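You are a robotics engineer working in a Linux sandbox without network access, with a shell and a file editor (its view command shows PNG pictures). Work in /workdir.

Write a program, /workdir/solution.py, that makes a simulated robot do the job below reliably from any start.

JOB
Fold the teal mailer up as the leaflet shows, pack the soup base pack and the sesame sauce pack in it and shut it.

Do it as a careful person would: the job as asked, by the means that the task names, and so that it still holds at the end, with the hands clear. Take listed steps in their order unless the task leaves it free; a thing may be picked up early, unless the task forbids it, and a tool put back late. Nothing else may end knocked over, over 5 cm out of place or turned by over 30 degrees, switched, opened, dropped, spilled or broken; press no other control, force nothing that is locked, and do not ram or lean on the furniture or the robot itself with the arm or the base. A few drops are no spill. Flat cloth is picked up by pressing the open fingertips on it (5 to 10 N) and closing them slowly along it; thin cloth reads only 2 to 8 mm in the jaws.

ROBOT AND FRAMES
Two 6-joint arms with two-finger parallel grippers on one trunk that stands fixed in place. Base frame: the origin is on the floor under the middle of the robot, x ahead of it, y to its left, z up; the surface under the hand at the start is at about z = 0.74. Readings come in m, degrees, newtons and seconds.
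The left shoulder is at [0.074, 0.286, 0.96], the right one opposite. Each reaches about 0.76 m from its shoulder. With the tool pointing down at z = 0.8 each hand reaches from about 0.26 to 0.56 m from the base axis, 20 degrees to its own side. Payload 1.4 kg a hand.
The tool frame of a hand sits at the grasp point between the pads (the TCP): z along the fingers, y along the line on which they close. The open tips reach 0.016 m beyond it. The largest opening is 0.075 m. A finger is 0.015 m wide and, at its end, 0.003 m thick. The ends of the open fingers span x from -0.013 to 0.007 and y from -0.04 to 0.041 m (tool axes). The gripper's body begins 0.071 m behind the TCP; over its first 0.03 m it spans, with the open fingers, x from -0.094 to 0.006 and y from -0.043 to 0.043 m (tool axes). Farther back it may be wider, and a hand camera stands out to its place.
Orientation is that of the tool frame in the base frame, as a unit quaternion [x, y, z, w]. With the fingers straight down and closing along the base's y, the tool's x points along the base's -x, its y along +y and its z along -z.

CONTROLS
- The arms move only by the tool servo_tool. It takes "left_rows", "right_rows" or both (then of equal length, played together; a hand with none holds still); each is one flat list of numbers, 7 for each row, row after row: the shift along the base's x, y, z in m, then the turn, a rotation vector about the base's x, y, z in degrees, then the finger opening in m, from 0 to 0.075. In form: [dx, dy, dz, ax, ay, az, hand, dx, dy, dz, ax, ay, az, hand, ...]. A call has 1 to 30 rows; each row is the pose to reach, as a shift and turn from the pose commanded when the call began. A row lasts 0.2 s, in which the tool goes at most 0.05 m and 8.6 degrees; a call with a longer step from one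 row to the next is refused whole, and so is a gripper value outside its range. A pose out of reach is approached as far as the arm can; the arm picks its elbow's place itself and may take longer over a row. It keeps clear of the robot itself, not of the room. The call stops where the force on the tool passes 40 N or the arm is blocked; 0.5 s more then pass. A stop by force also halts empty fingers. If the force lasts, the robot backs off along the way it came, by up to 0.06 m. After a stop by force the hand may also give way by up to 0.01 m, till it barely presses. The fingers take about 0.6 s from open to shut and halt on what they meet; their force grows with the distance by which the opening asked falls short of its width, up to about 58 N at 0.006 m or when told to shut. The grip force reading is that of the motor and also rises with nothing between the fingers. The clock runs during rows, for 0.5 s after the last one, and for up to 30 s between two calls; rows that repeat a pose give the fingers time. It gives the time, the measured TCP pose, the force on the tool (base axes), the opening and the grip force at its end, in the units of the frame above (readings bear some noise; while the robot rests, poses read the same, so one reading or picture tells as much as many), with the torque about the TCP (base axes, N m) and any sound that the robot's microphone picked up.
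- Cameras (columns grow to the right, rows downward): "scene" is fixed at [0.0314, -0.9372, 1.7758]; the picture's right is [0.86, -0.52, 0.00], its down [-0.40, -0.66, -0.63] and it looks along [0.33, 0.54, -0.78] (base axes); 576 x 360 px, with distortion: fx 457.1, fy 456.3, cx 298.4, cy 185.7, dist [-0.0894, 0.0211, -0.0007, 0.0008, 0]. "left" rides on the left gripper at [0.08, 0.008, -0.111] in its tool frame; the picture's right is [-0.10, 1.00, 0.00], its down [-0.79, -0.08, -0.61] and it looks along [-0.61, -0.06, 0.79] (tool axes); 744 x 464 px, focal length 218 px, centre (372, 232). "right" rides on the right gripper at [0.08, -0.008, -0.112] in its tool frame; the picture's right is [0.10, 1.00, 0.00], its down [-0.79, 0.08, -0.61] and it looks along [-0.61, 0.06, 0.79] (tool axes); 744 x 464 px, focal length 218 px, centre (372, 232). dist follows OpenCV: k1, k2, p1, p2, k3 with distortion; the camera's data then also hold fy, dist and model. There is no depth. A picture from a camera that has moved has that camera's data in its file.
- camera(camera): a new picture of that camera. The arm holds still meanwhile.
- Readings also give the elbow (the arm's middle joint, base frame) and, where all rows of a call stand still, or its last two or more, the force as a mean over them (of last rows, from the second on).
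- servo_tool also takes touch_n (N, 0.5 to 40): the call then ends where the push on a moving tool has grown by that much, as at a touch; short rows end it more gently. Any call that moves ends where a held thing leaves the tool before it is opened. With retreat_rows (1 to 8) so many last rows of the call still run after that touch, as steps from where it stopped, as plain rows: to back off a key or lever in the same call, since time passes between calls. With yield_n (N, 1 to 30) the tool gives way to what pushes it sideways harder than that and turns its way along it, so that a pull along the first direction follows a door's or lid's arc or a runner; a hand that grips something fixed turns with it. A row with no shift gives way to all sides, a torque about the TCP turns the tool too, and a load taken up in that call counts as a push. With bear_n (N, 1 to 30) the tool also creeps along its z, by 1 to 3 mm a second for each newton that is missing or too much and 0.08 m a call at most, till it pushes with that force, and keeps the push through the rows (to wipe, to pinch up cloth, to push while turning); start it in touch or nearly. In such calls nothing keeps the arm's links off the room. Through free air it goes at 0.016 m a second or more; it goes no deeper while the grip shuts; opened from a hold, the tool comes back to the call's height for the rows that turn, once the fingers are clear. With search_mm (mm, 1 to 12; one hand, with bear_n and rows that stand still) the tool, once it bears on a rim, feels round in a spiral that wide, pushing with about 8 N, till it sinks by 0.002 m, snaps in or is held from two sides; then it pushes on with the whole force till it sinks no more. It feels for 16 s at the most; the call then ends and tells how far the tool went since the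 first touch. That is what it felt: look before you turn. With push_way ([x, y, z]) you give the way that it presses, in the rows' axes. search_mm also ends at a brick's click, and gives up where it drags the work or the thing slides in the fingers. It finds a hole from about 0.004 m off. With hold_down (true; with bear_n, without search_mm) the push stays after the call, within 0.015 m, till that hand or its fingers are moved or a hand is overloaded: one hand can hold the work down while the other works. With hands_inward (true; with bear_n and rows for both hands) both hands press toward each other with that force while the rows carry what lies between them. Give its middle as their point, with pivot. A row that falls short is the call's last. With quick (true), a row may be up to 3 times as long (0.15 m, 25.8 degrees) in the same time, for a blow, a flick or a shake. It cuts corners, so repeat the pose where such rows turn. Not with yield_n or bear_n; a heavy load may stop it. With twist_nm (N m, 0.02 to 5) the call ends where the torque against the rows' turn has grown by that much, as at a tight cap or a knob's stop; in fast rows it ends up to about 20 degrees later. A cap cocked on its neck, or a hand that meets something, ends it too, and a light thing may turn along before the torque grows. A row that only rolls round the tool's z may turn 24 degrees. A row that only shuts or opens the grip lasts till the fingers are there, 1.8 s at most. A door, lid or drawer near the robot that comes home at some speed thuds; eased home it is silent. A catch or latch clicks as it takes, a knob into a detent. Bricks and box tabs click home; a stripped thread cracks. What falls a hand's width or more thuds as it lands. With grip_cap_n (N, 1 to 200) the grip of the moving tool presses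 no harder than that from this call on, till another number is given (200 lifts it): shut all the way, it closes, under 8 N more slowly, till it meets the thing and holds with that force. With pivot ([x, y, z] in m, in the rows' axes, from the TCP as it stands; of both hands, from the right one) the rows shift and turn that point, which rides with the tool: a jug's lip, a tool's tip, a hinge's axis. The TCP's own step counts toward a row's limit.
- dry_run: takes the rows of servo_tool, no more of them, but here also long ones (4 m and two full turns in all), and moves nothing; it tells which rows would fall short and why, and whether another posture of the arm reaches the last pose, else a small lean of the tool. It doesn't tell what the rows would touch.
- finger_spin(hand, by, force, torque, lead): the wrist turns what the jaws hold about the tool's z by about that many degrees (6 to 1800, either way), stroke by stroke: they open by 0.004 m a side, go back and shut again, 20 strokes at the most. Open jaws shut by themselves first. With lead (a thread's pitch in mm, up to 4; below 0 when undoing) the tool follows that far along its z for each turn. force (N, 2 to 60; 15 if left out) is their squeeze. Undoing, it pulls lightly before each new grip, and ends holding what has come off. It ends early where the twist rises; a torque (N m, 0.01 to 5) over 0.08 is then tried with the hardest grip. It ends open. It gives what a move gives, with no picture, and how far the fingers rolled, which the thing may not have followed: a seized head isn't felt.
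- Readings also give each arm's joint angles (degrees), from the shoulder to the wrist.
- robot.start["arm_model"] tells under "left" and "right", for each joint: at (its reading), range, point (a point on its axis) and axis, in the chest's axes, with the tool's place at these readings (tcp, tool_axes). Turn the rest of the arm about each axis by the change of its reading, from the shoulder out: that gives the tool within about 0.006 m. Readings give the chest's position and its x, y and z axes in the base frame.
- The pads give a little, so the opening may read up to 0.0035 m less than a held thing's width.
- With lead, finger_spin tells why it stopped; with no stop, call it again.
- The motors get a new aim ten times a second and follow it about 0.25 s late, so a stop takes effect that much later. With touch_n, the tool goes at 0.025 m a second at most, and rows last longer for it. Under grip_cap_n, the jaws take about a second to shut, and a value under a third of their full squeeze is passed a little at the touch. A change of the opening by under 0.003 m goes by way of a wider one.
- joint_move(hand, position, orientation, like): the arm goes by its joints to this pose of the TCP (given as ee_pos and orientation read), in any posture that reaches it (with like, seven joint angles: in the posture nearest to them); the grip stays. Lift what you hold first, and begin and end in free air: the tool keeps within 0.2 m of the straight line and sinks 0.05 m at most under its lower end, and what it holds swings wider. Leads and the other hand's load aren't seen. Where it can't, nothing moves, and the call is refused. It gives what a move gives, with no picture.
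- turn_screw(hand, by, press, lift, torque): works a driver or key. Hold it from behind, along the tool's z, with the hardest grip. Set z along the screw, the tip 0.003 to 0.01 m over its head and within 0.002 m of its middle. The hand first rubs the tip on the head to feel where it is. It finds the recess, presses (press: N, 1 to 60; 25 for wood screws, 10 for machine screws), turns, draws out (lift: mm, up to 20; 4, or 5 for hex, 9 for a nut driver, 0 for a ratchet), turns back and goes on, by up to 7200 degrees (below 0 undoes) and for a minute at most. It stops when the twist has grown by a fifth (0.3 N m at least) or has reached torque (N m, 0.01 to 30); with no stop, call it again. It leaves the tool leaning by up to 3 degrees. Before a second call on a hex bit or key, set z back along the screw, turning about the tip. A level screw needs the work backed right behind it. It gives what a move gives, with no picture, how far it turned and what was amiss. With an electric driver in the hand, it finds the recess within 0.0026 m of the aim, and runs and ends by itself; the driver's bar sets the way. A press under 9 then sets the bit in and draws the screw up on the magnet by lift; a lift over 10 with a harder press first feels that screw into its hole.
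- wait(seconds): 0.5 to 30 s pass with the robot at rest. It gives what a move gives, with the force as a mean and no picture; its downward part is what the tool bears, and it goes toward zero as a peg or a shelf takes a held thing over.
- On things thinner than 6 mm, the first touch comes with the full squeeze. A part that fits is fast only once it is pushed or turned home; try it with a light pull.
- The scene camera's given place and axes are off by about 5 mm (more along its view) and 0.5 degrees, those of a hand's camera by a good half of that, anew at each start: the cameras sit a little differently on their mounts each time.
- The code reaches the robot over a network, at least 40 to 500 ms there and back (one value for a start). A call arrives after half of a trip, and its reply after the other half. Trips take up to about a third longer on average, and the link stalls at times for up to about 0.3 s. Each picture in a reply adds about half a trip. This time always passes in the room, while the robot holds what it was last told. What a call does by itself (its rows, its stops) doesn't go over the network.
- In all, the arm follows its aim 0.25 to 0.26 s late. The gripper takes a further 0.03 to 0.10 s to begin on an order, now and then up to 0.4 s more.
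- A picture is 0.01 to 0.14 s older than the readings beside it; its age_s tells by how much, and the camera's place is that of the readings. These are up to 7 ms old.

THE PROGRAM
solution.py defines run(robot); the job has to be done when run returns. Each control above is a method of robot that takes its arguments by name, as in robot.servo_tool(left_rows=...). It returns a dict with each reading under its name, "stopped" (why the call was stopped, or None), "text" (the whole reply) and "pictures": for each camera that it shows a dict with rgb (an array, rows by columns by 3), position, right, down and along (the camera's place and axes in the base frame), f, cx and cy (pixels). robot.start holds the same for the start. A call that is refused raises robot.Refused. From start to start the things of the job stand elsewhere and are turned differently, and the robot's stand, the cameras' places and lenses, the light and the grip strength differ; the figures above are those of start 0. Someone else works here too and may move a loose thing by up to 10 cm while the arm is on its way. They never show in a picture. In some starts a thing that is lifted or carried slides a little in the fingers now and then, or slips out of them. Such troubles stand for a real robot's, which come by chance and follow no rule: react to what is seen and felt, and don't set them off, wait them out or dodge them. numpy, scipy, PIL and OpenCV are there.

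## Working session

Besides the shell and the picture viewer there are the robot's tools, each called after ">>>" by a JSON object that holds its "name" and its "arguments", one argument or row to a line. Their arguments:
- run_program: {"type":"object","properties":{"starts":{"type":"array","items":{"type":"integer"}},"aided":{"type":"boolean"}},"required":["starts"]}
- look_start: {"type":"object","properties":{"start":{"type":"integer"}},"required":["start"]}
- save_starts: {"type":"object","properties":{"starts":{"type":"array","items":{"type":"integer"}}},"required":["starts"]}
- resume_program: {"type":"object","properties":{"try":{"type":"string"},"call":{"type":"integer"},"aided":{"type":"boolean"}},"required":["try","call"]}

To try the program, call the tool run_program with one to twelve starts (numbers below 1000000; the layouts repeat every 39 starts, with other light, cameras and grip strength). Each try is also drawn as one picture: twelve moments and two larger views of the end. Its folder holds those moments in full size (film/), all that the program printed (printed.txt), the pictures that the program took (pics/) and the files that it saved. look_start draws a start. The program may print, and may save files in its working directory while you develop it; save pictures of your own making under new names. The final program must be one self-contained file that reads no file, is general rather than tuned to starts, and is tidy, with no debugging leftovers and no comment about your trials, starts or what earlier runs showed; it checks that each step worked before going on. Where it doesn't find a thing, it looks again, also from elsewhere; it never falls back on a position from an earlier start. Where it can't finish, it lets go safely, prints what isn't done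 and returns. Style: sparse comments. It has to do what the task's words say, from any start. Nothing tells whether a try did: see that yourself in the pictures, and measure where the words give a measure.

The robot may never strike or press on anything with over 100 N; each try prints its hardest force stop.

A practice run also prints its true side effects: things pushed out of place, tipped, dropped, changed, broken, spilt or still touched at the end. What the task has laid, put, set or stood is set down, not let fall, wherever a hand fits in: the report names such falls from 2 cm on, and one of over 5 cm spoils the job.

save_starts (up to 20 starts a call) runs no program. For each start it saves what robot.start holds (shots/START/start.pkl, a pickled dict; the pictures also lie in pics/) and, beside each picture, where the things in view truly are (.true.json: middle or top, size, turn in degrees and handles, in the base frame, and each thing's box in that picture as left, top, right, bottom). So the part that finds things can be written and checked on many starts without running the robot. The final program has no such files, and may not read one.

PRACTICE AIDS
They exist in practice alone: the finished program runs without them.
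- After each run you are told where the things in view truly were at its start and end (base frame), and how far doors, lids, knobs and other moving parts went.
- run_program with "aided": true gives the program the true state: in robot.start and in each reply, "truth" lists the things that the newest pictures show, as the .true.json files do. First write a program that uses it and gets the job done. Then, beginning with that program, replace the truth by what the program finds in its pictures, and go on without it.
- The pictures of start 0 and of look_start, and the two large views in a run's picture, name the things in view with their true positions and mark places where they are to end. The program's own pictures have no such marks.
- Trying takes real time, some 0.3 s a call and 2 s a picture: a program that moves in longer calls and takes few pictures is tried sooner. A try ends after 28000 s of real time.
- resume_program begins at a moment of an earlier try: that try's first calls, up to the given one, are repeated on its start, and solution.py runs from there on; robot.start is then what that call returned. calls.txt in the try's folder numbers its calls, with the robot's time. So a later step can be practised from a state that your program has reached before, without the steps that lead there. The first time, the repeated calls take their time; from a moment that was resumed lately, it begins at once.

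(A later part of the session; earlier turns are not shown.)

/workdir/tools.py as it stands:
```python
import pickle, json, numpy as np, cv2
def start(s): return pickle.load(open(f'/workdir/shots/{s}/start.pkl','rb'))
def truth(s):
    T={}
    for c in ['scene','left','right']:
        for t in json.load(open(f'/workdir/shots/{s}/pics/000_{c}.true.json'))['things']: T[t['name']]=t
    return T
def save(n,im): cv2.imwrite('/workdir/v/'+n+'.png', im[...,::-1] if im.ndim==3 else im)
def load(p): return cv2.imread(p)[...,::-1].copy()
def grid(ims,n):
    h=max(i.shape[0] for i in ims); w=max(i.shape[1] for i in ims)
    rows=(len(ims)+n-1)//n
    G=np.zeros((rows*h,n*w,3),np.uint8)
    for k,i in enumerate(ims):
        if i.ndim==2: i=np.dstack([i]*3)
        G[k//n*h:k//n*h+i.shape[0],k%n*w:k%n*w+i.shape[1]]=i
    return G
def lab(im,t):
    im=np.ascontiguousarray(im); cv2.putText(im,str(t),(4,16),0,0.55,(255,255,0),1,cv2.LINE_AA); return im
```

View /workdir/v/a.png

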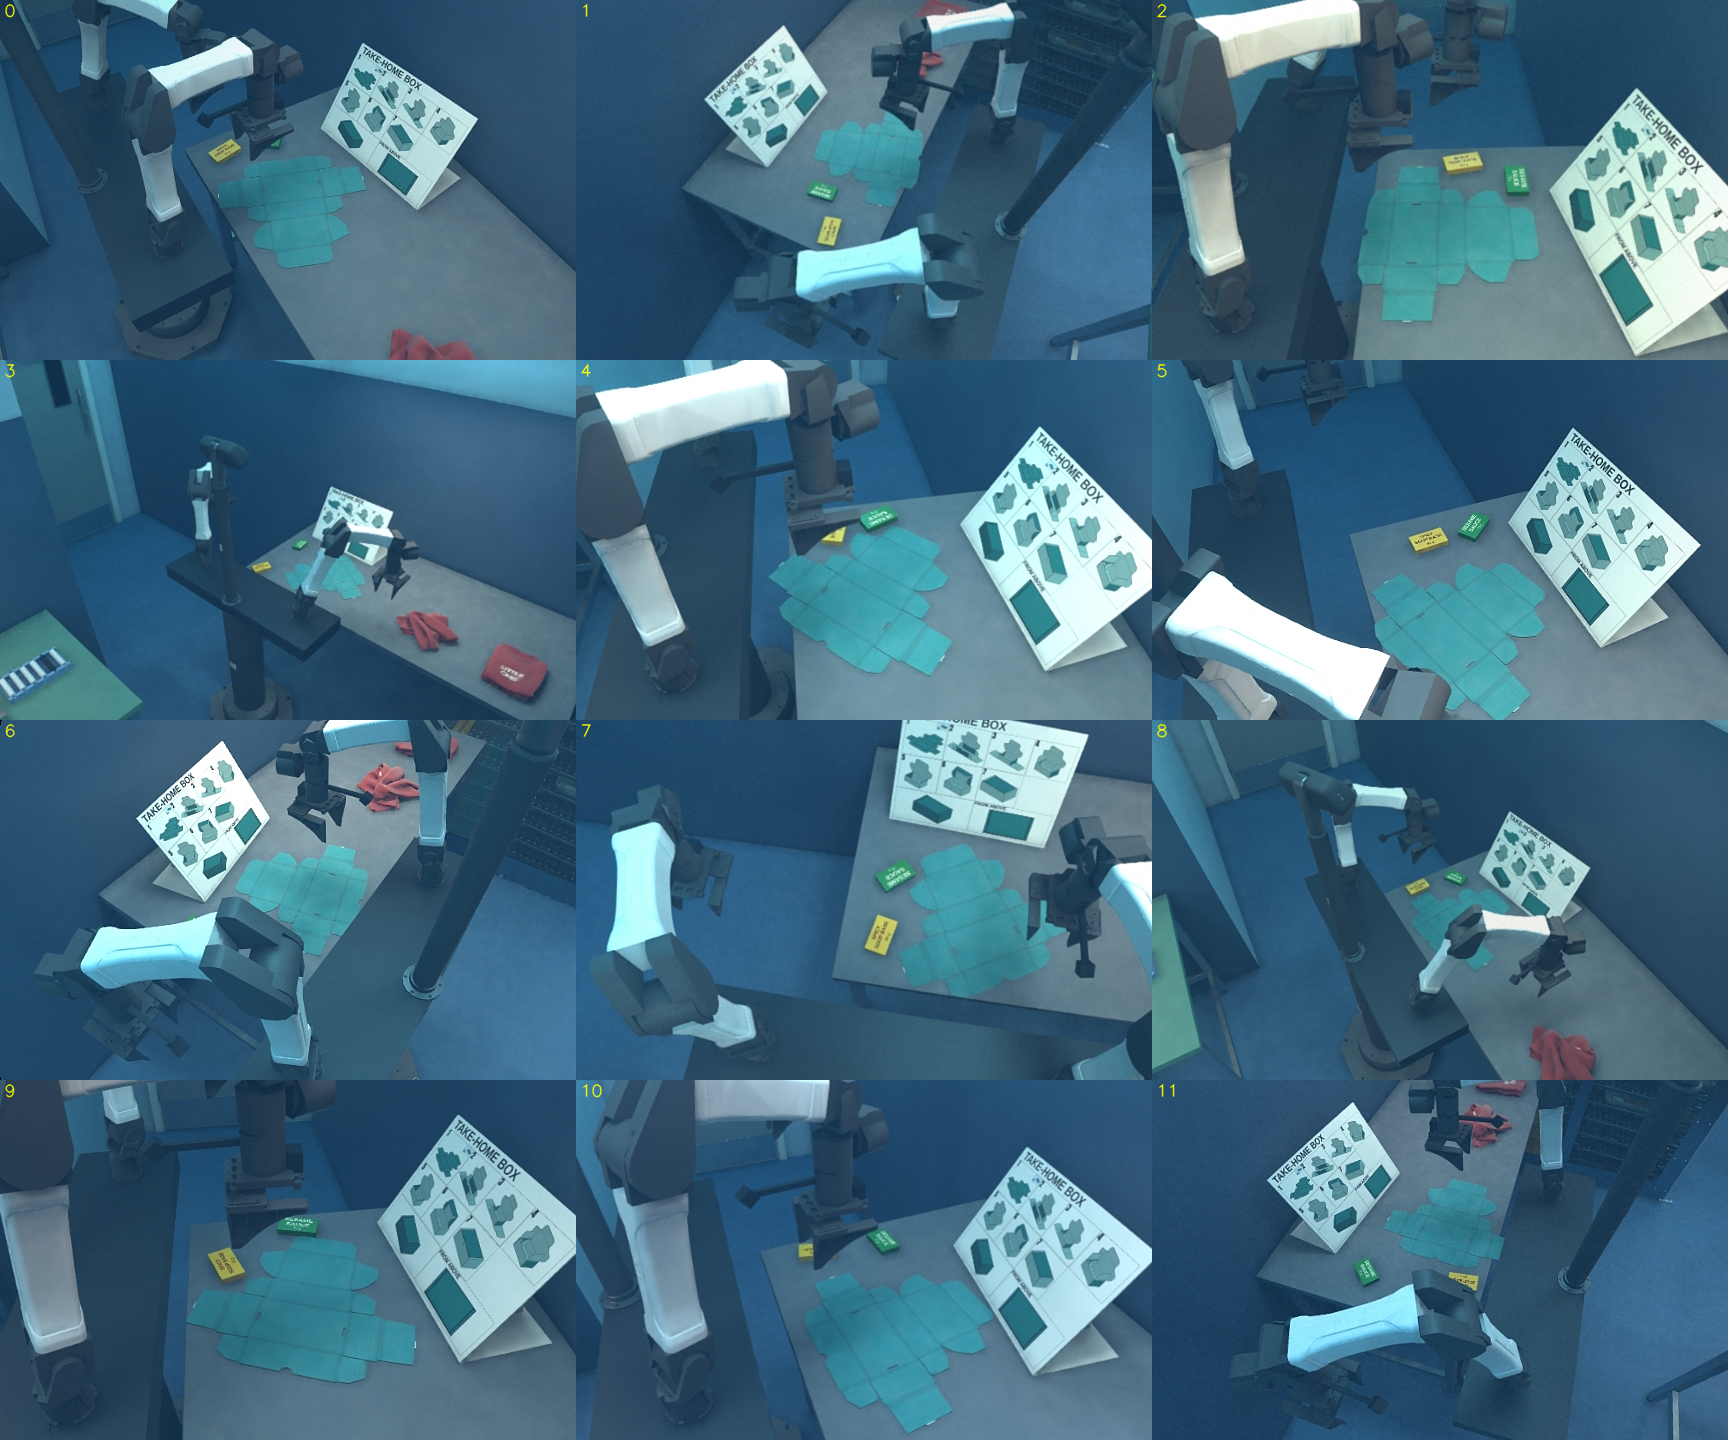

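View /workdir/v/b.png

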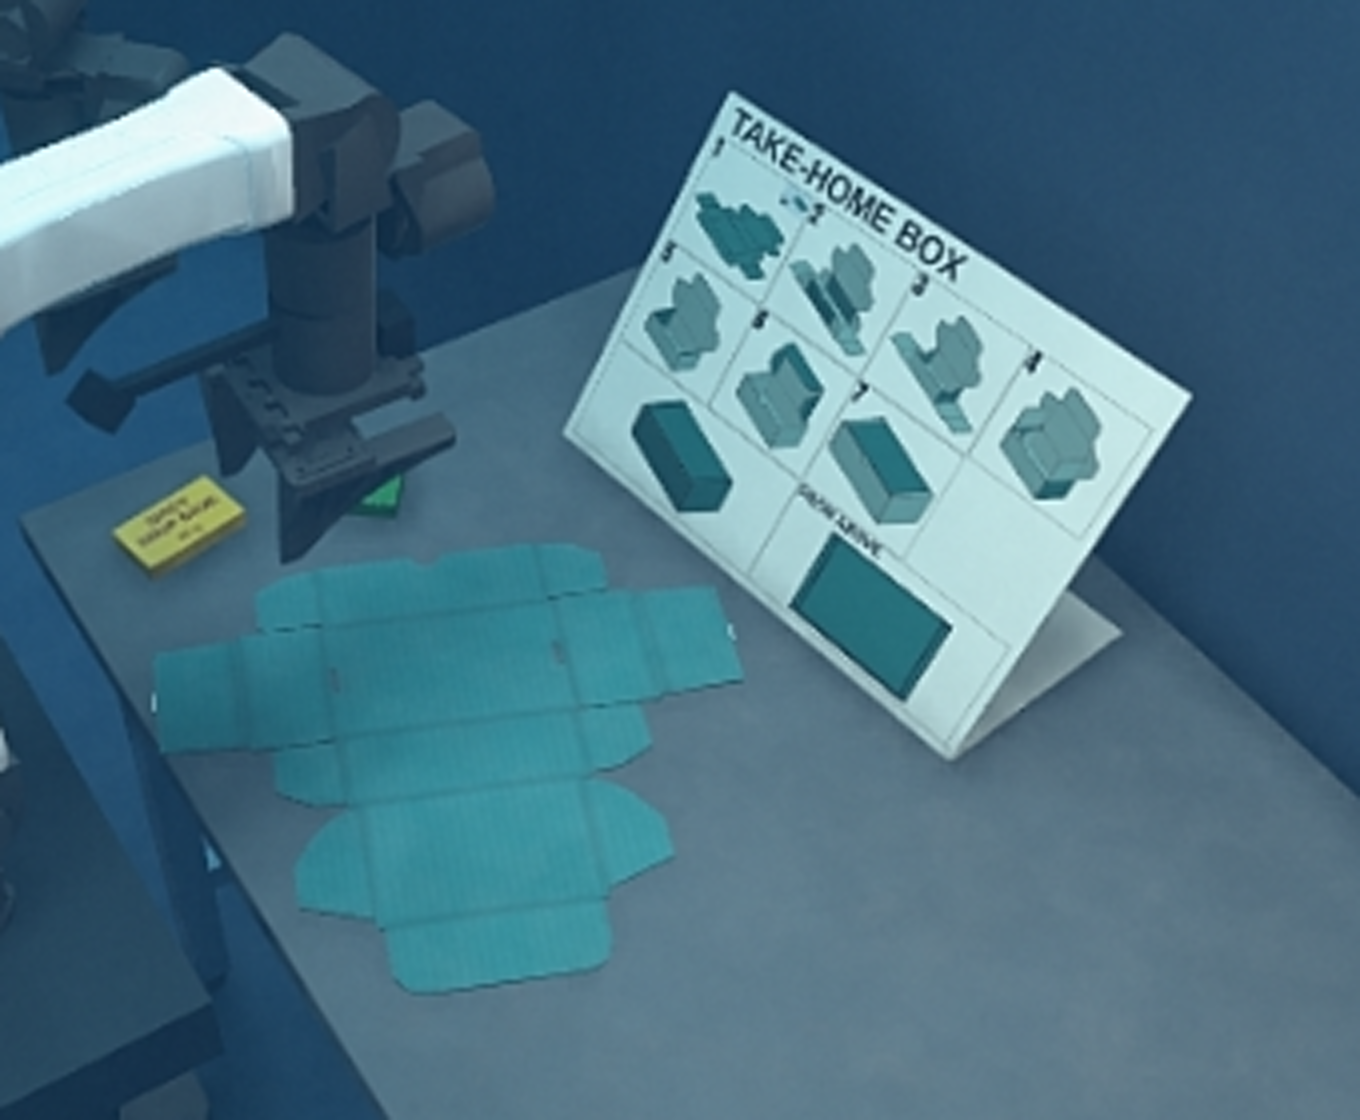

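```bash
cd /workdir; python3 -c "
from tools import *
save('a',grid([lab(start(s)['pictures']['scene']['rgb'],s) for s in range(12,24)],3))
save('b',grid([lab(start(s)['pictures']['scene']['rgb'],s) for s in range(24,39)],3))
for s in range(40):
    d=start(s); print(s,d['left_ee_pos'],d['right_ee_pos'],d['left_orientation'],d['chest position'],d['arm_model']['left']['point'][0],d['arm_model']['right']['point'][0],d['pictures']['scene']['position'],d['pictures']['scene']['f'],d['pictures']['left']['f'],d['pictures']['left']['rgb'].shape, 'dist' in d['pictures']['left'])
"
```

```text
0 [0.2682, 0.0525, 0.9531] [0.305, -0.2502, 1.0286] [0.001, 1.0, -0.001, 0.002] [-0.0001, -0.0, 0.96] [0.06, 0.3, -0.0409] [0.06, -0.3, -0.0409] [ 0.0314 -0.9372  1.7758] 457.1 217.6 (464, 744, 3) False
1 [0.284, 0.4356, 0.9515] [0.2999, -0.1465, 1.0001] [-0.002, 1.0, 0.005, 0.001] [-0.0001, -0.0, 0.96] [0.06, 0.3, -0.0409] [0.06, -0.3, -0.0409] [0.133  0.5114 1.6893] 334.2 217.6 (464, 744, 3) False
2 [0.3833, 0.1925, 0.9505] [0.2633, -0.0698, 1.0054] [0.001, 1.0, -0.002, 0.003] [0.0001, -0.0001, 0.96] [0.06, 0.3, -0.0409] [0.06, -0.3, -0.0409] [ 0.4052 -0.67    1.4963] 451.8 217.6 (464, 744, 3) False
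3 [0.2715, 0.4533, 0.9915] [0.3142, -0.5364, 0.9526] [0.0, 1.0, 0.003, 0.003] [-0.0001, -0.0, 0.9599] [0.06, 0.3, -0.0409] [0.06, -0.3, -0.0409] [-1.0273 -1.2046  2.1502] 457.1 217.6 (464, 744, 3) False
4 [0.276, 0.4474, 0.9878] [0.2858, -0.1711, 1.0259] [0.0, 1.0, 0.006, 0.0] [-0.0001, 0.0001, 0.9601] [0.06, 0.3, -0.0409] [0.06, -0.3, -0.0409] [ 0.3273 -0.6533  1.4915] 424.0 217.6 (464, 744, 3) False
5 [0.2687, 0.4505, 0.9983] [0.2529, -0.4748, 0.9754] [-0.001, 1.0, 0.006, -0.001] [-0.0001, -0.0, 0.96] [0.06, 0.3, -0.0409] [0.06, -0.3, -0.0409] [ 0.2585 -0.6396  1.6159] 457.1 217.6 (464, 744, 3) False
6 [0.2893, 0.4208, 0.9525] [0.328, -0.2202, 0.9524] [-0.001, 1.0, 0.007, 0.0] [-0.0002, 0.0, 0.96] [0.06, 0.3, -0.0409] [0.06, -0.3, -0.0409] [-0.0545  0.4947  1.6298] 398.3 217.6 (464, 744, 3) False
7 [0.2806, 0.4338, 0.9926] [0.326, -0.222, 0.9753] [-0.002, 1.0, 0.007, 0.0] [-0.0001, 0.0001, 0.9599] [0.06, 0.3, -0.0409] [0.06, -0.3, -0.0409] [0.052  0.067  1.7254] 420.7 217.6 (464, 744, 3) False
8 [0.3044, 0.2476, 0.9513] [0.3723, -0.4548, 0.9489] [0.0, 1.0, -0.002, -0.007] [-0.0, -0.0, 0.9601] [0.06, 0.3, -0.0409] [0.06, -0.3, -0.0409] [-0.1949 -0.9444  2.1743] 457.1 217.6 (464, 744, 3) False
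9 [0.2638, 0.4564, 0.9952] [0.3027, -0.1387, 1.0145] [-0.001, 1.0, 0.007, -0.001] [-0.0001, 0.0001, 0.9599] [0.06, 0.3, -0.0409] [0.06, -0.3, -0.0409] [ 0.3088 -0.6485  1.3868] 450.7 217.6 (464, 744, 3) False
10 [0.3586, 0.4772, 0.951] [0.2945, -0.1582, 0.9771] [-0.001, 1.0, 0.007, 0.001] [-0.0, -0.0002, 0.96] [0.06, 0.3, -0.0409] [0.06, -0.3, -0.0409] [ 0.1841 -0.7039  1.3805] 412.7 217.6 (464, 744, 3) False
11 [0.3589, 0.4766, 0.9517] [0.3283, -0.2197, 1.0033] [0.0, 1.0, 0.006, 0.001] [-0.0001, -0.0, 0.96] [0.06, 0.3, -0.0409] [0.06, -0.3, -0.0409] [0.1319 0.5586 1.6489] 347.6 217.6 (464, 744, 3) False
12 [0.2954, 0.4148, 0.9511] [0.3197, -0.2327, 0.9527] [-0.001, 1.0, 0.005, -0.001] [-0.0, -0.0, 0.9601] [0.06, 0.3, -0.0409] [0.06, -0.3, -0.0409] [0.1893 0.5206 1.6966] 335.1 217.6 (464, 744, 3) False
13 [0.3383, 0.5107, 0.9529] [0.2925, -0.1613, 0.9869] [-0.001, 1.0, 0.007, -0.001] [-0.0, 0.0001, 0.96] [0.06, 0.3, -0.0409] [0.06, -0.3, -0.0409] [-0.0467 -0.6212  1.3614] 457.1 217.6 (464, 744, 3) False
14 [0.3598, 0.1609, 0.9513] [0.3093, -0.1244, 0.9771] [0.0, 1.0, -0.002, -0.002] [-0.0002, 0.0002, 0.9601] [0.06, 0.3, -0.0409] [0.06, -0.3, -0.0409] [ 0.175  -0.66    1.5123] 399.6 217.6 (464, 744, 3) False
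15 [0.3298, 0.5204, 0.9535] [0.3235, -0.5273, 0.9517] [0.0, 1.0, 0.005, 0.0] [0.0001, 0.0, 0.9601] [0.06, 0.3, -0.0409] [0.06, -0.3, -0.0409] [-0.1337  0.706   1.8668] 457.1 217.6 (464, 744, 3) False
16 [0.3096, 0.3756, 0.9502] [0.2889, -0.2665, 1.0194] [0.0, 1.0, 0.005, 0.0] [0.0001, 0.0, 0.96] [0.06, 0.3, -0.0409] [0.06, -0.3, -0.0409] [0.0351 0.4261 1.6272] 457.1 217.6 (464, 744, 3) False
17 [0.3269, 0.5234, 0.953] [0.3061, -0.134, 0.9528] [-0.001, 1.0, 0.008, -0.001] [-0.0001, 0.0001, 0.9599] [0.06, 0.3, -0.0409] [0.06, -0.3, -0.0409] [-0.227   0.706   1.8837] 457.1 217.6 (464, 744, 3) False
18 [0.2798, 0.4371, 1.0092] [0.2967, -0.1518, 1.0172] [0.001, 1.0, 0.006, 0.001] [-0.0001, -0.0002, 0.9599] [0.06, 0.3, -0.0409] [0.06, -0.3, -0.0409] [ 0.2307 -0.8076  1.8175] 457.1 217.6 (464, 744, 3) False
19 [0.3088, 0.3828, 0.9909] [0.3245, -0.2888, 0.9526] [-0.003, 1.0, 0.006, 0.003] [0.0, 0.0, 0.9601] [0.06, 0.3, -0.0409] [0.06, -0.3, -0.0409] [0.1445 0.3896 1.6879] 457.1 217.6 (464, 744, 3) False
20 [0.3644, 0.4691, 0.951] [0.3269, -0.2204, 1.0024] [0.0, 1.0, 0.007, 0.001] [0.0, -0.0001, 0.96] [0.06, 0.3, -0.0409] [0.06, -0.3, -0.0409] [ 0.2066 -1.0074  1.6488] 457.1 217.6 (464, 744, 3) False
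21 [0.3613, 0.1604, 0.9515] [0.2835, -0.1749, 1.0161] [0.001, 1.0, 0.001, 0.001] [-0.0001, 0.0001, 0.96] [0.06, 0.3, -0.0409] [0.06, -0.3, -0.0409] [ 0.1512 -0.7896  1.9107] 457.1 217.6 (464, 744, 3) False
22 [0.3512, 0.4975, 0.9501] [0.3296, -0.2163, 0.9515] [0.0, 1.0, 0.008, 0.003] [-0.0, -0.0002, 0.9599] [0.06, 0.3, -0.0409] [0.06, -0.3, -0.0409] [-0.0243 -0.9222  1.5781] 457.1 217.6 (464, 744, 3) False
23 [0.3557, 0.4884, 0.9526] [0.3429, -0.1962, 0.9765] [0.0, 1.0, 0.004, 0.003] [0.0, 0.0, 0.9601] [0.06, 0.3, -0.0409] [0.06, -0.3, -0.0409] [0.2168 0.2959 1.8172] 439.2 217.6 (464, 744, 3) False
24 [0.3041, 0.3865, 0.9492] [0.3054, -0.2494, 1.0299] [0.0, 1.0, 0.006, -0.002] [-0.0001, 0.0, 0.96] [0.06, 0.3, -0.0409] [0.06, -0.3, -0.0409] [-0.2929 -1.108   1.9506] 457.1 217.6 (464, 744, 3) False
25 [0.3546, 0.4895, 0.9514] [0.3475, -0.1868, 0.9522] [-0.001, 1.0, 0.008, 0.003] [0.0, -0.0002, 0.96] [0.06, 0.3, -0.0409] [0.06, -0.3, -0.0409] [-0.0633  0.4762  1.6558] 425.5 217.6 (464, 744, 3) False
26 [0.2692, 0.4573, 1.008] [0.3067, -0.131, 0.9527] [0.001, 1.0, 0.007, 0.0] [0.0, 0.0001, 0.96] [0.06, 0.3, -0.0409] [0.06, -0.3, -0.0409] [-0.0621  0.2106  1.7587] 362.4 217.6 (464, 744, 3) False
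27 [0.304, 0.3856, 0.9499] [0.3061, -0.2488, 1.0212] [-0.001, 1.0, 0.005, -0.002] [0.0, 0.0001, 0.96] [0.06, 0.3, -0.0409] [0.06, -0.3, -0.0409] [0.1047 0.7352 1.9459] 457.1 217.6 (464, 744, 3) False
28 [0.3456, 0.4958, 0.9525] [0.2858, -0.1721, 1.0097] [0.0, 1.0, 0.006, 0.001] [0.0, 0.0002, 0.96] [0.06, 0.3, -0.0409] [0.06, -0.3, -0.0409] [-0.2467  0.8603  2.2703] 457.1 217.6 (464, 744, 3) False
29 [0.2779, 0.4453, 0.9514] [0.3002, -0.1467, 0.998] [0.0, 1.0, 0.006, 0.0] [-0.0001, 0.0, 0.96] [0.06, 0.3, -0.0409] [0.06, -0.3, -0.0409] [0.3685 0.702  1.5168] 457.1 217.6 (464, 744, 3) False
30 [0.303, 0.3898, 0.9508] [0.3614, -0.327, 0.9525] [0.001, 1.0, 0.004, -0.004] [0.0001, -0.0001, 0.96] [0.06, 0.3, -0.0409] [0.06, -0.3, -0.0409] [0.28  0.548 1.614] 344.3 217.6 (464, 744, 3) False
31 [0.2936, 0.1586, 0.9749] [0.2706, -0.4488, 1.0058] [0.0, 1.0, -0.004, -0.001] [0.0, -0.0, 0.9598] [0.06, 0.3, -0.0409] [0.06, -0.3, -0.0409] [-0.1466  1.0375  1.9528] 457.1 217.6 (464, 744, 3) False
32 [0.2508, 0.4759, 1.01] [0.3065, -0.1327, 0.9807] [-0.002, 1.0, 0.007, -0.001] [0.0001, 0.0002, 0.9601] [0.06, 0.3, -0.0409] [0.06, -0.3, -0.0409] [ 0.2181 -0.663   1.3644] 457.1 217.6 (464, 744, 3) False
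33 [0.3071, 0.1305, 1.011] [0.3087, -0.1275, 0.9515] [0.0, 1.0, 0.0, -0.003] [-0.0001, 0.0, 0.96] [0.06, 0.3, -0.0409] [0.06, -0.3, -0.0409] [ 0.1338 -0.7072  1.3744] 457.1 217.6 (464, 744, 3) False
34 [0.2713, 0.4478, 1.0014] [0.3404, -0.2017, 0.9522] [-0.001, 1.0, 0.007, 0.001] [-0.0001, -0.0002, 0.9601] [0.06, 0.3, -0.0409] [0.06, -0.3, -0.0409] [-0.1577  0.5655  1.9607] 457.1 217.6 (464, 744, 3) False
35 [0.282, 0.1812, 1.0213] [0.3142, -0.113, 0.9511] [0.0, 1.0, -0.001, 0.004] [-0.0, 0.0001, 0.9598] [0.06, 0.3, -0.0409] [0.06, -0.3, -0.0409] [ 0.2041 -0.5543  1.5462] 452.1 217.6 (464, 744, 3) False
36 [0.2991, 0.3988, 0.9501] [0.3604, -0.3626, 0.9523] [0.0, 1.0, 0.005, -0.002] [-0.0, -0.0, 0.9599] [0.06, 0.3, -0.0409] [0.06, -0.3, -0.0409] [0.2365 0.524  1.6626] 356.4 217.6 (464, 744, 3) False
37 [0.3096, 0.1225, 0.9517] [0.2558, -0.0971, 1.0039] [0.002, 1.0, -0.001, -0.002] [0.0002, -0.0, 0.96] [0.06, 0.3, -0.0409] [0.06, -0.3, -0.0409] [ 0.1246 -0.6769  1.4719] 455.8 217.6 (464, 744, 3) False
38 [0.2693, 0.4528, 0.9713] [0.335, -0.2074, 0.9522] [0.0, 1.0, 0.006, -0.003] [0.0001, -0.0, 0.9599] [0.06, 0.3, -0.0409] [0.06, -0.3, -0.0409] [0.0327 0.3173 2.0482] 457.1 217.6 (464, 744, 3) False
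39 [0.3003, 0.3988, 0.9499] [0.3077, -0.2467, 1.0131] [0.0, 1.0, 0.004, 0.0] [0.0001, -0.0001, 0.9601] [0.06, 0.3, -0.0409] [0.06, -0.3, -0.0409] [-0.114   0.4057  1.5682] 457.1 217.6 (464, 744, 3) False
```

View /workdir/v/a.png

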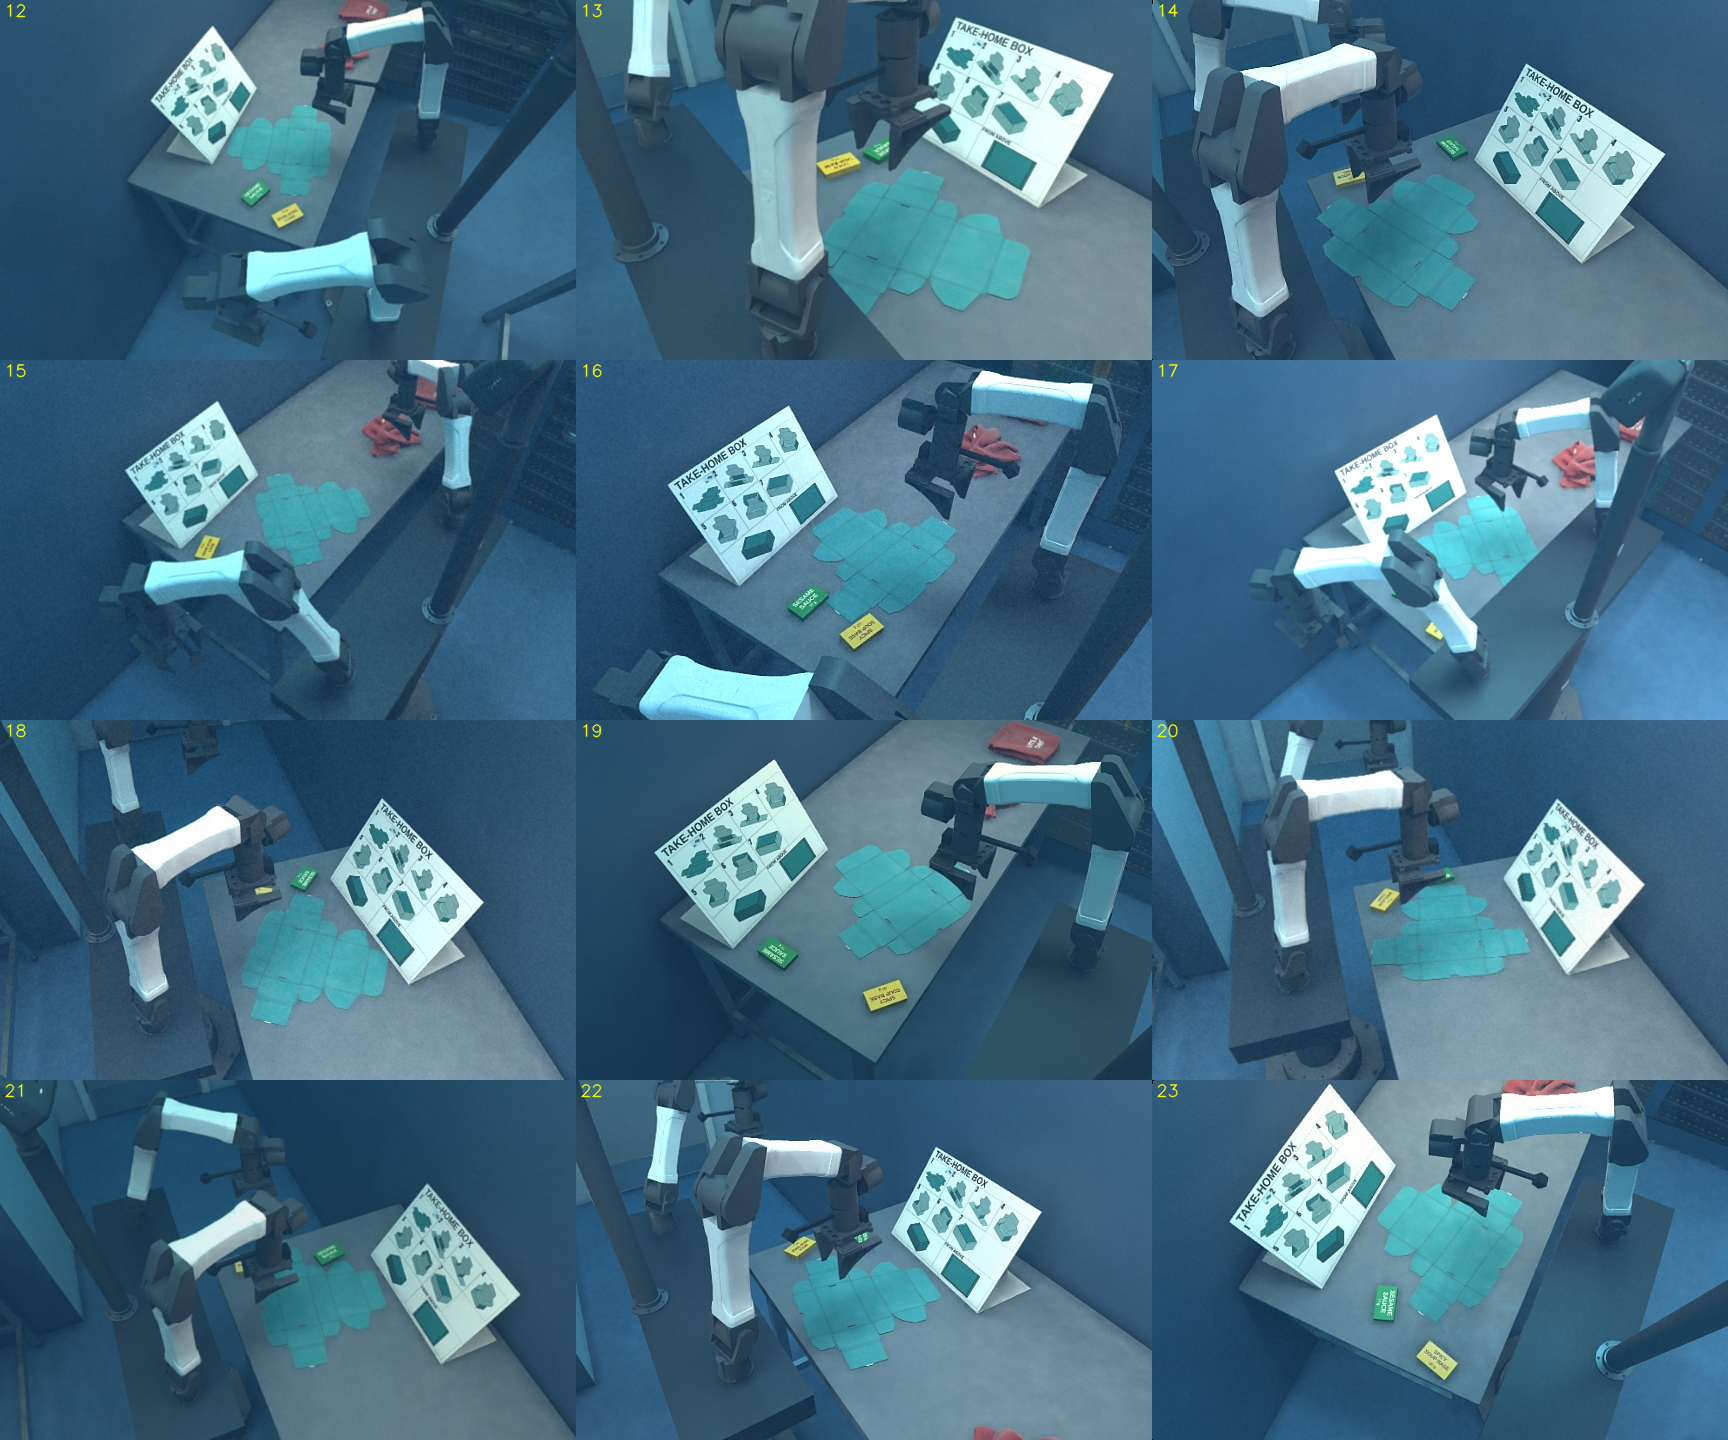

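View /workdir/v/b.png

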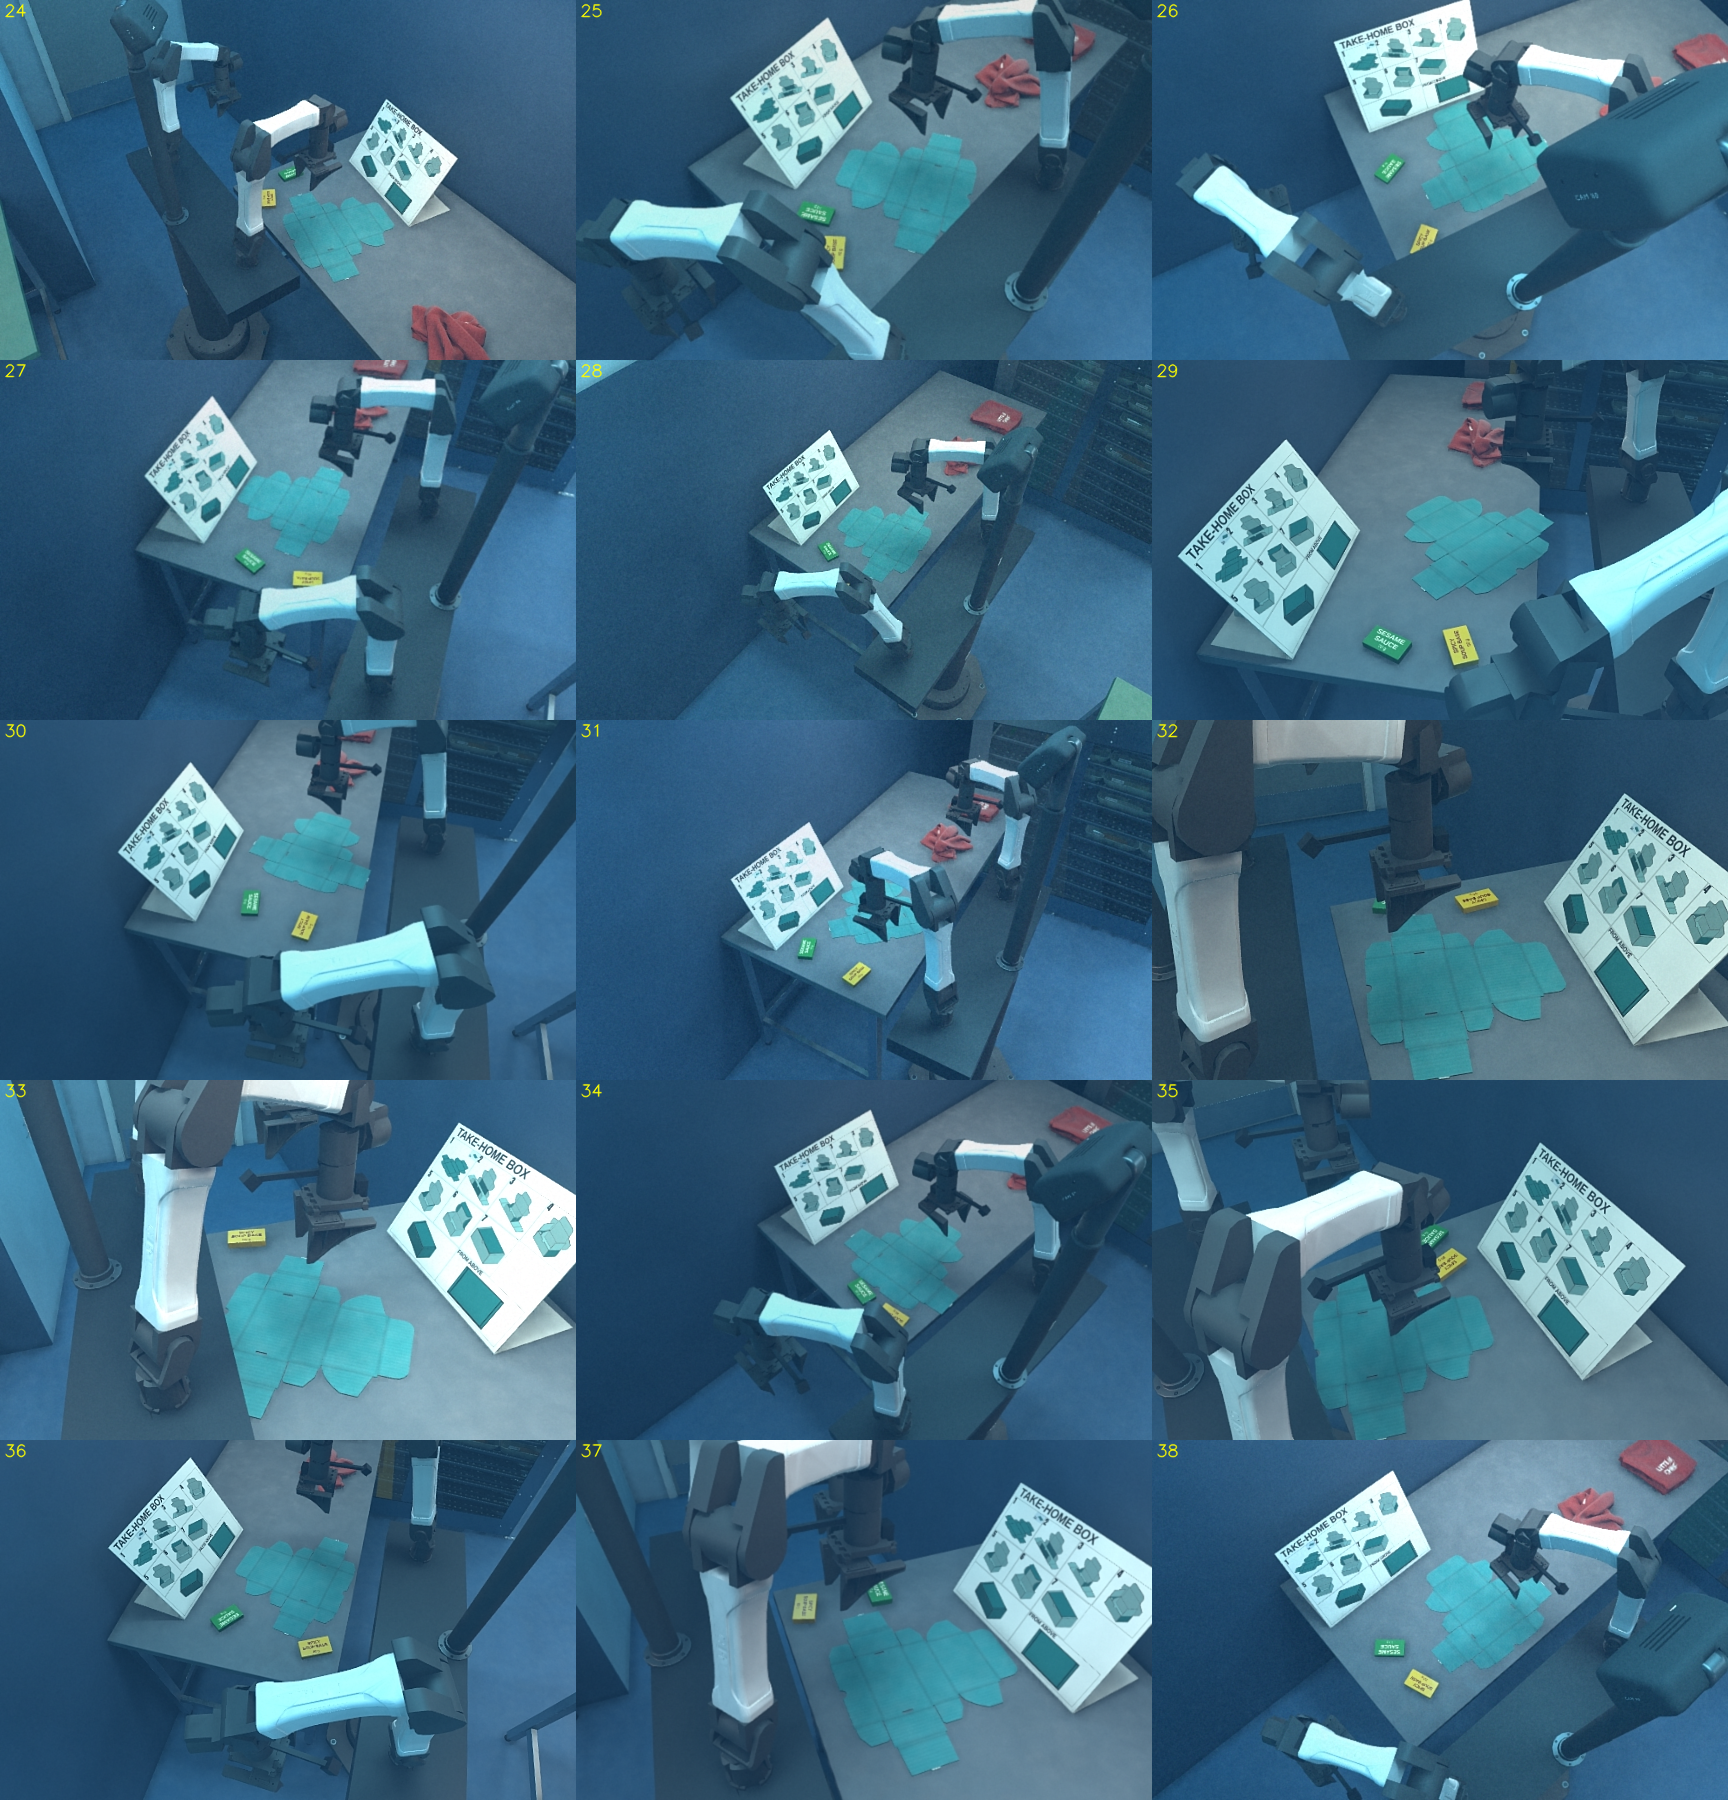

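```bash
cd /workdir; cat > geo.py <<'E'
from tools import *
from collections import defaultdict
A=defaultdict(list)
for s in range(39):
    T=truth(s)
    if 'teal mailer tuck flap' not in T: continue
    c=np.array(T['teal mailer']['centre'])
    y=np.array(T['teal mailer tuck flap']['handles'][0])-np.array(T['teal mailer front wall']['centre']) if 'teal mailer front wall' in T else None
    if y is None: continue
    y/=np.linalg.norm(y); x=np.cross(y,[0,0,1]); R=np.array([x,y,[0,0,1]])
    for n,t in T.items():
        if 'pivot' in t:
            A[n,'pivot'].append(R@(np.array(t['pivot'])-c)); A[n,'centre'].append(R@(np.array(t['centre'])-c))
            if 'handles' in t: A[n,'handle'].append(R@(np.array(t['handles'][0])-c))
        if 'top' in t: A[n,'top'].append(R@(np.array(t['top'])-c))
for k in sorted(A): print(k,len(A[k]),np.round(np.mean(A[k],0)*1000,1))
E
python3 geo.py
cat > lib0.py <<'E'
import numpy as np, cv2, pickle, time
from scipy.spatial.transform import Rotation as Rot

DOWN = np.diag([-1.0, 1.0, -1.0])
def rot(axis, deg):
    a = np.eye(3)['xyz'.index(axis)] if isinstance(axis, str) else np.asarray(axis, float) / np.linalg.norm(axis)
    return Rot.from_rotvec(a * np.radians(deg)).as_matrix()

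class Bot:
    def __init__(s, robot):
        s.r = robot; s.last = robot.start; s.log = []
        s.cmd = {h: [s.pos(h), s.ori(h), 0.075] for h in ('left', 'right')}
        for h in s.cmd: s.cmd[h][2] = min(0.075, max(0, s.last[h + '_opening']))
    def pos(s, h): return np.array(s.last[h + '_ee_pos'])
    def ori(s, h): return Rot.from_quat(s.last[h + '_orientation']).as_matrix()
    def go(s, left=None, right=None, v=0.03, w=7, hold=0, **kw):
        goals = {h: g for h, g in (('left', left), ('right', right)) if g is not None}
        n = 1; D = {}
        for h, g in goals.items():
            p, R, o = [s.cmd[h][i] if i >= len(g) or g[i] is None else g[i] for i in range(3)]
            d = np.array(p) - s.cmd[h][0]; rv = Rot.from_matrix(R @ s.cmd[h][1].T).as_rotvec(degrees=True)
            n = max(n, int(np.ceil(np.linalg.norm(d) / v)), int(np.ceil(np.linalg.norm(rv) / w)))
            D[h] = d, rv, o
        done = 0
        while done < n:
            m = min(n - done, 30 - hold)
            rows = {h + '_rows': [float(x) for k in list(range(1, m + 1)) + [m] * hold for x in (*(d * k / n), *(rv * k / n), o)] for h, (d, rv, o) in D.items()}
            s.last = s.r.servo_tool(**rows, **kw)
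            for h, (d, rv, o) in D.items():
                s.cmd[h] = [s.cmd[h][0] + d * m / n, Rot.from_rotvec(rv * m / n, degrees=True).as_matrix() @ s.cmd[h][1], o]
            done += m
            if s.last['stopped']:
                print('STOP', s.last['stopped'])
                for h in D: s.cmd[h][:2] = s.pos(h), s.ori(h)
                break
        for h in D:
            print(h, 'cmd', np.round(s.cmd[h][0], 4), 'err', np.round((s.pos(h) - s.cmd[h][0]) * 1000, 1), 'rot', np.round(Rot.from_matrix(s.ori(h) @ s.cmd[h][1].T).as_rotvec(degrees=True), 1), 'F', s.last[h + '_wrist_force'], 'q', s.last[h + '_joint angles'], 'o', s.last[h + '_opening'])
        return s.last
    def cam(s, c, tag=''):
        r = s.r.camera(camera=c); s.log.append((tag, c, r)); pickle.dump(s.log, open('log.pkl', 'wb')); return r
E
cat > e1.py <<'E'
def run(robot):
    b = Bot(robot)
    r = b.go(left=([0.3,0.3,0.95],), right=([0.42,-0.2,0.92], rot('y',20)@DOWN))
    print(r['text'], r.keys(), r['pictures'].keys(), r.get('truth'))
    r = b.cam('right'); print(r['text'], r.keys())
    b.go(right=([0.52,-0.17,0.88], rot('y',30)@DOWN)); b.cam('right')
    b.go(right=([0.66,-0.14,0.96], rot('y',-35)@DOWN)); b.cam('right')
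    b.go(right=([0.70,-0.10,0.99], rot('y',-35)@DOWN)); b.cam('right')
    b.go(right=([0.69,-0.24,0.99], rot('y',-35)@DOWN)); b.cam('right')
    b.cam('scene')
    b.go(right=([0.4,-0.12,0.92], DOWN), left=([0.4,0.02,1.02], rot('z',-90)@rot('y',-50)@DOWN)); b.cam('left')
    b.go(right=([0.4,-0.12,0.92], DOWN,0)); b.cam('left')
    b.go(right=([0.4,-0.12,0.92], rot('z',-80)@DOWN,0)); b.cam('left')
    b.go(right=([0.4,-0.12,0.92], rot('z',-80)@DOWN,0.075)); b.cam('left')
    b.go(right=([0.4,-0.16,0.92], DOWN,0.075))
    b.go(right=([0.4,-0.16,0.92], rot('z',90)@DOWN,0.075)); b.cam('left')
    b.go(right=([0.4,-0.16,0.92], rot('z',90)@DOWN,0.0)); b.cam('left'); b.cam('right'); b.cam('scene')
    print(robot.dry_run(right_rows=[0.5,0,0,0,0,0,0])['text'])
E
cat lib0.py e1.py > solution.py
```

```text
('teal mailer back wall', 'centre') 5 [ 0. 81.  0.]
('teal mailer back wall', 'pivot') 5 [ 0.1 51.4  0. ]
('teal mailer front wall', 'centre') 5 [  0.1 -80.7   0. ]
('teal mailer front wall', 'pivot') 5 [ -0.  -51.7   0. ]
('teal mailer inside', 'top') 5 [0.1 3.9 2. ]
('teal mailer left back ear', 'centre') 5 [-107.5   79.3    0. ]
('teal mailer left back ear', 'handle') 5 [-124.6   75.6    0. ]
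('teal mailer left back ear', 'pivot') 5 [-85.1  81.5   0. ]
('teal mailer left lid wing', 'centre') 4 [-98.7 160.4   0. ]
('teal mailer left lid wing', 'handle') 4 [-119.   170.6    0. ]
('teal mailer left lid wing', 'pivot') 4 [-77.  158.8   0. ]
('teal mailer left outer wall', 'centre') 2 [-118.1    0.2    0. ]
('teal mailer left outer wall', 'pivot') 2 [-88.7  -0.3   0. ]
('teal mailer lid', 'centre') 5 [ -0.  160.2   0. ]
('teal mailer lid', 'pivot') 5 [-1.000e-01  1.105e+02  0.000e+00]
('teal mailer right back ear', 'centre') 5 [107.4  79.5   0. ]
('teal mailer right back ear', 'handle') 5 [124.3  75.5   0. ]
('teal mailer right back ear', 'pivot') 5 [85.  81.5  0. ]
('teal mailer right front ear', 'centre') 4 [107.7 -79.6   0. ]
('teal mailer right front ear', 'handle') 4 [124.8 -75.8   0. ]
('teal mailer right front ear', 'pivot') 4 [ 85.2 -81.7   0. ]
('teal mailer right inner wall', 'centre') 5 [182.5  -0.2   0. ]
('teal mailer right inner wall', 'handle') 5 [2.041e+02 1.000e-01 0.000e+00]
('teal mailer right inner wall', 'pivot') 5 [154.2  -0.2   0. ]
('teal mailer right lid wing', 'centre') 5 [ 98.3 160.5   0. ]
('teal mailer right lid wing', 'handle') 5 [119.  170.6   0. ]
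('teal mailer right lid wing', 'pivot') 5 [ 77.1 158.9   0. ]
('teal mailer right outer wall', 'centre') 5 [ 1.18e+02 -1.00e-01  0.00e+00]
('teal mailer right outer wall', 'pivot') 5 [88.4 -0.   0. ]
('teal mailer right wall top', 'centre') 5 [150.7  -0.    0. ]
('teal mailer right wall top', 'pivot') 5 [1.473e+02 1.000e-01 0.000e+00]
('teal mailer tuck flap', 'centre') 5 [-2.00e-01  2.36e+02  0.00e+00]
('teal mailer tuck flap', 'handle') 5 [1.000e-01 2.543e+02 0.000e+00]
('teal mailer tuck flap', 'pivot') 5 [1.0e-01 2.1e+02 0.0e+00]
```

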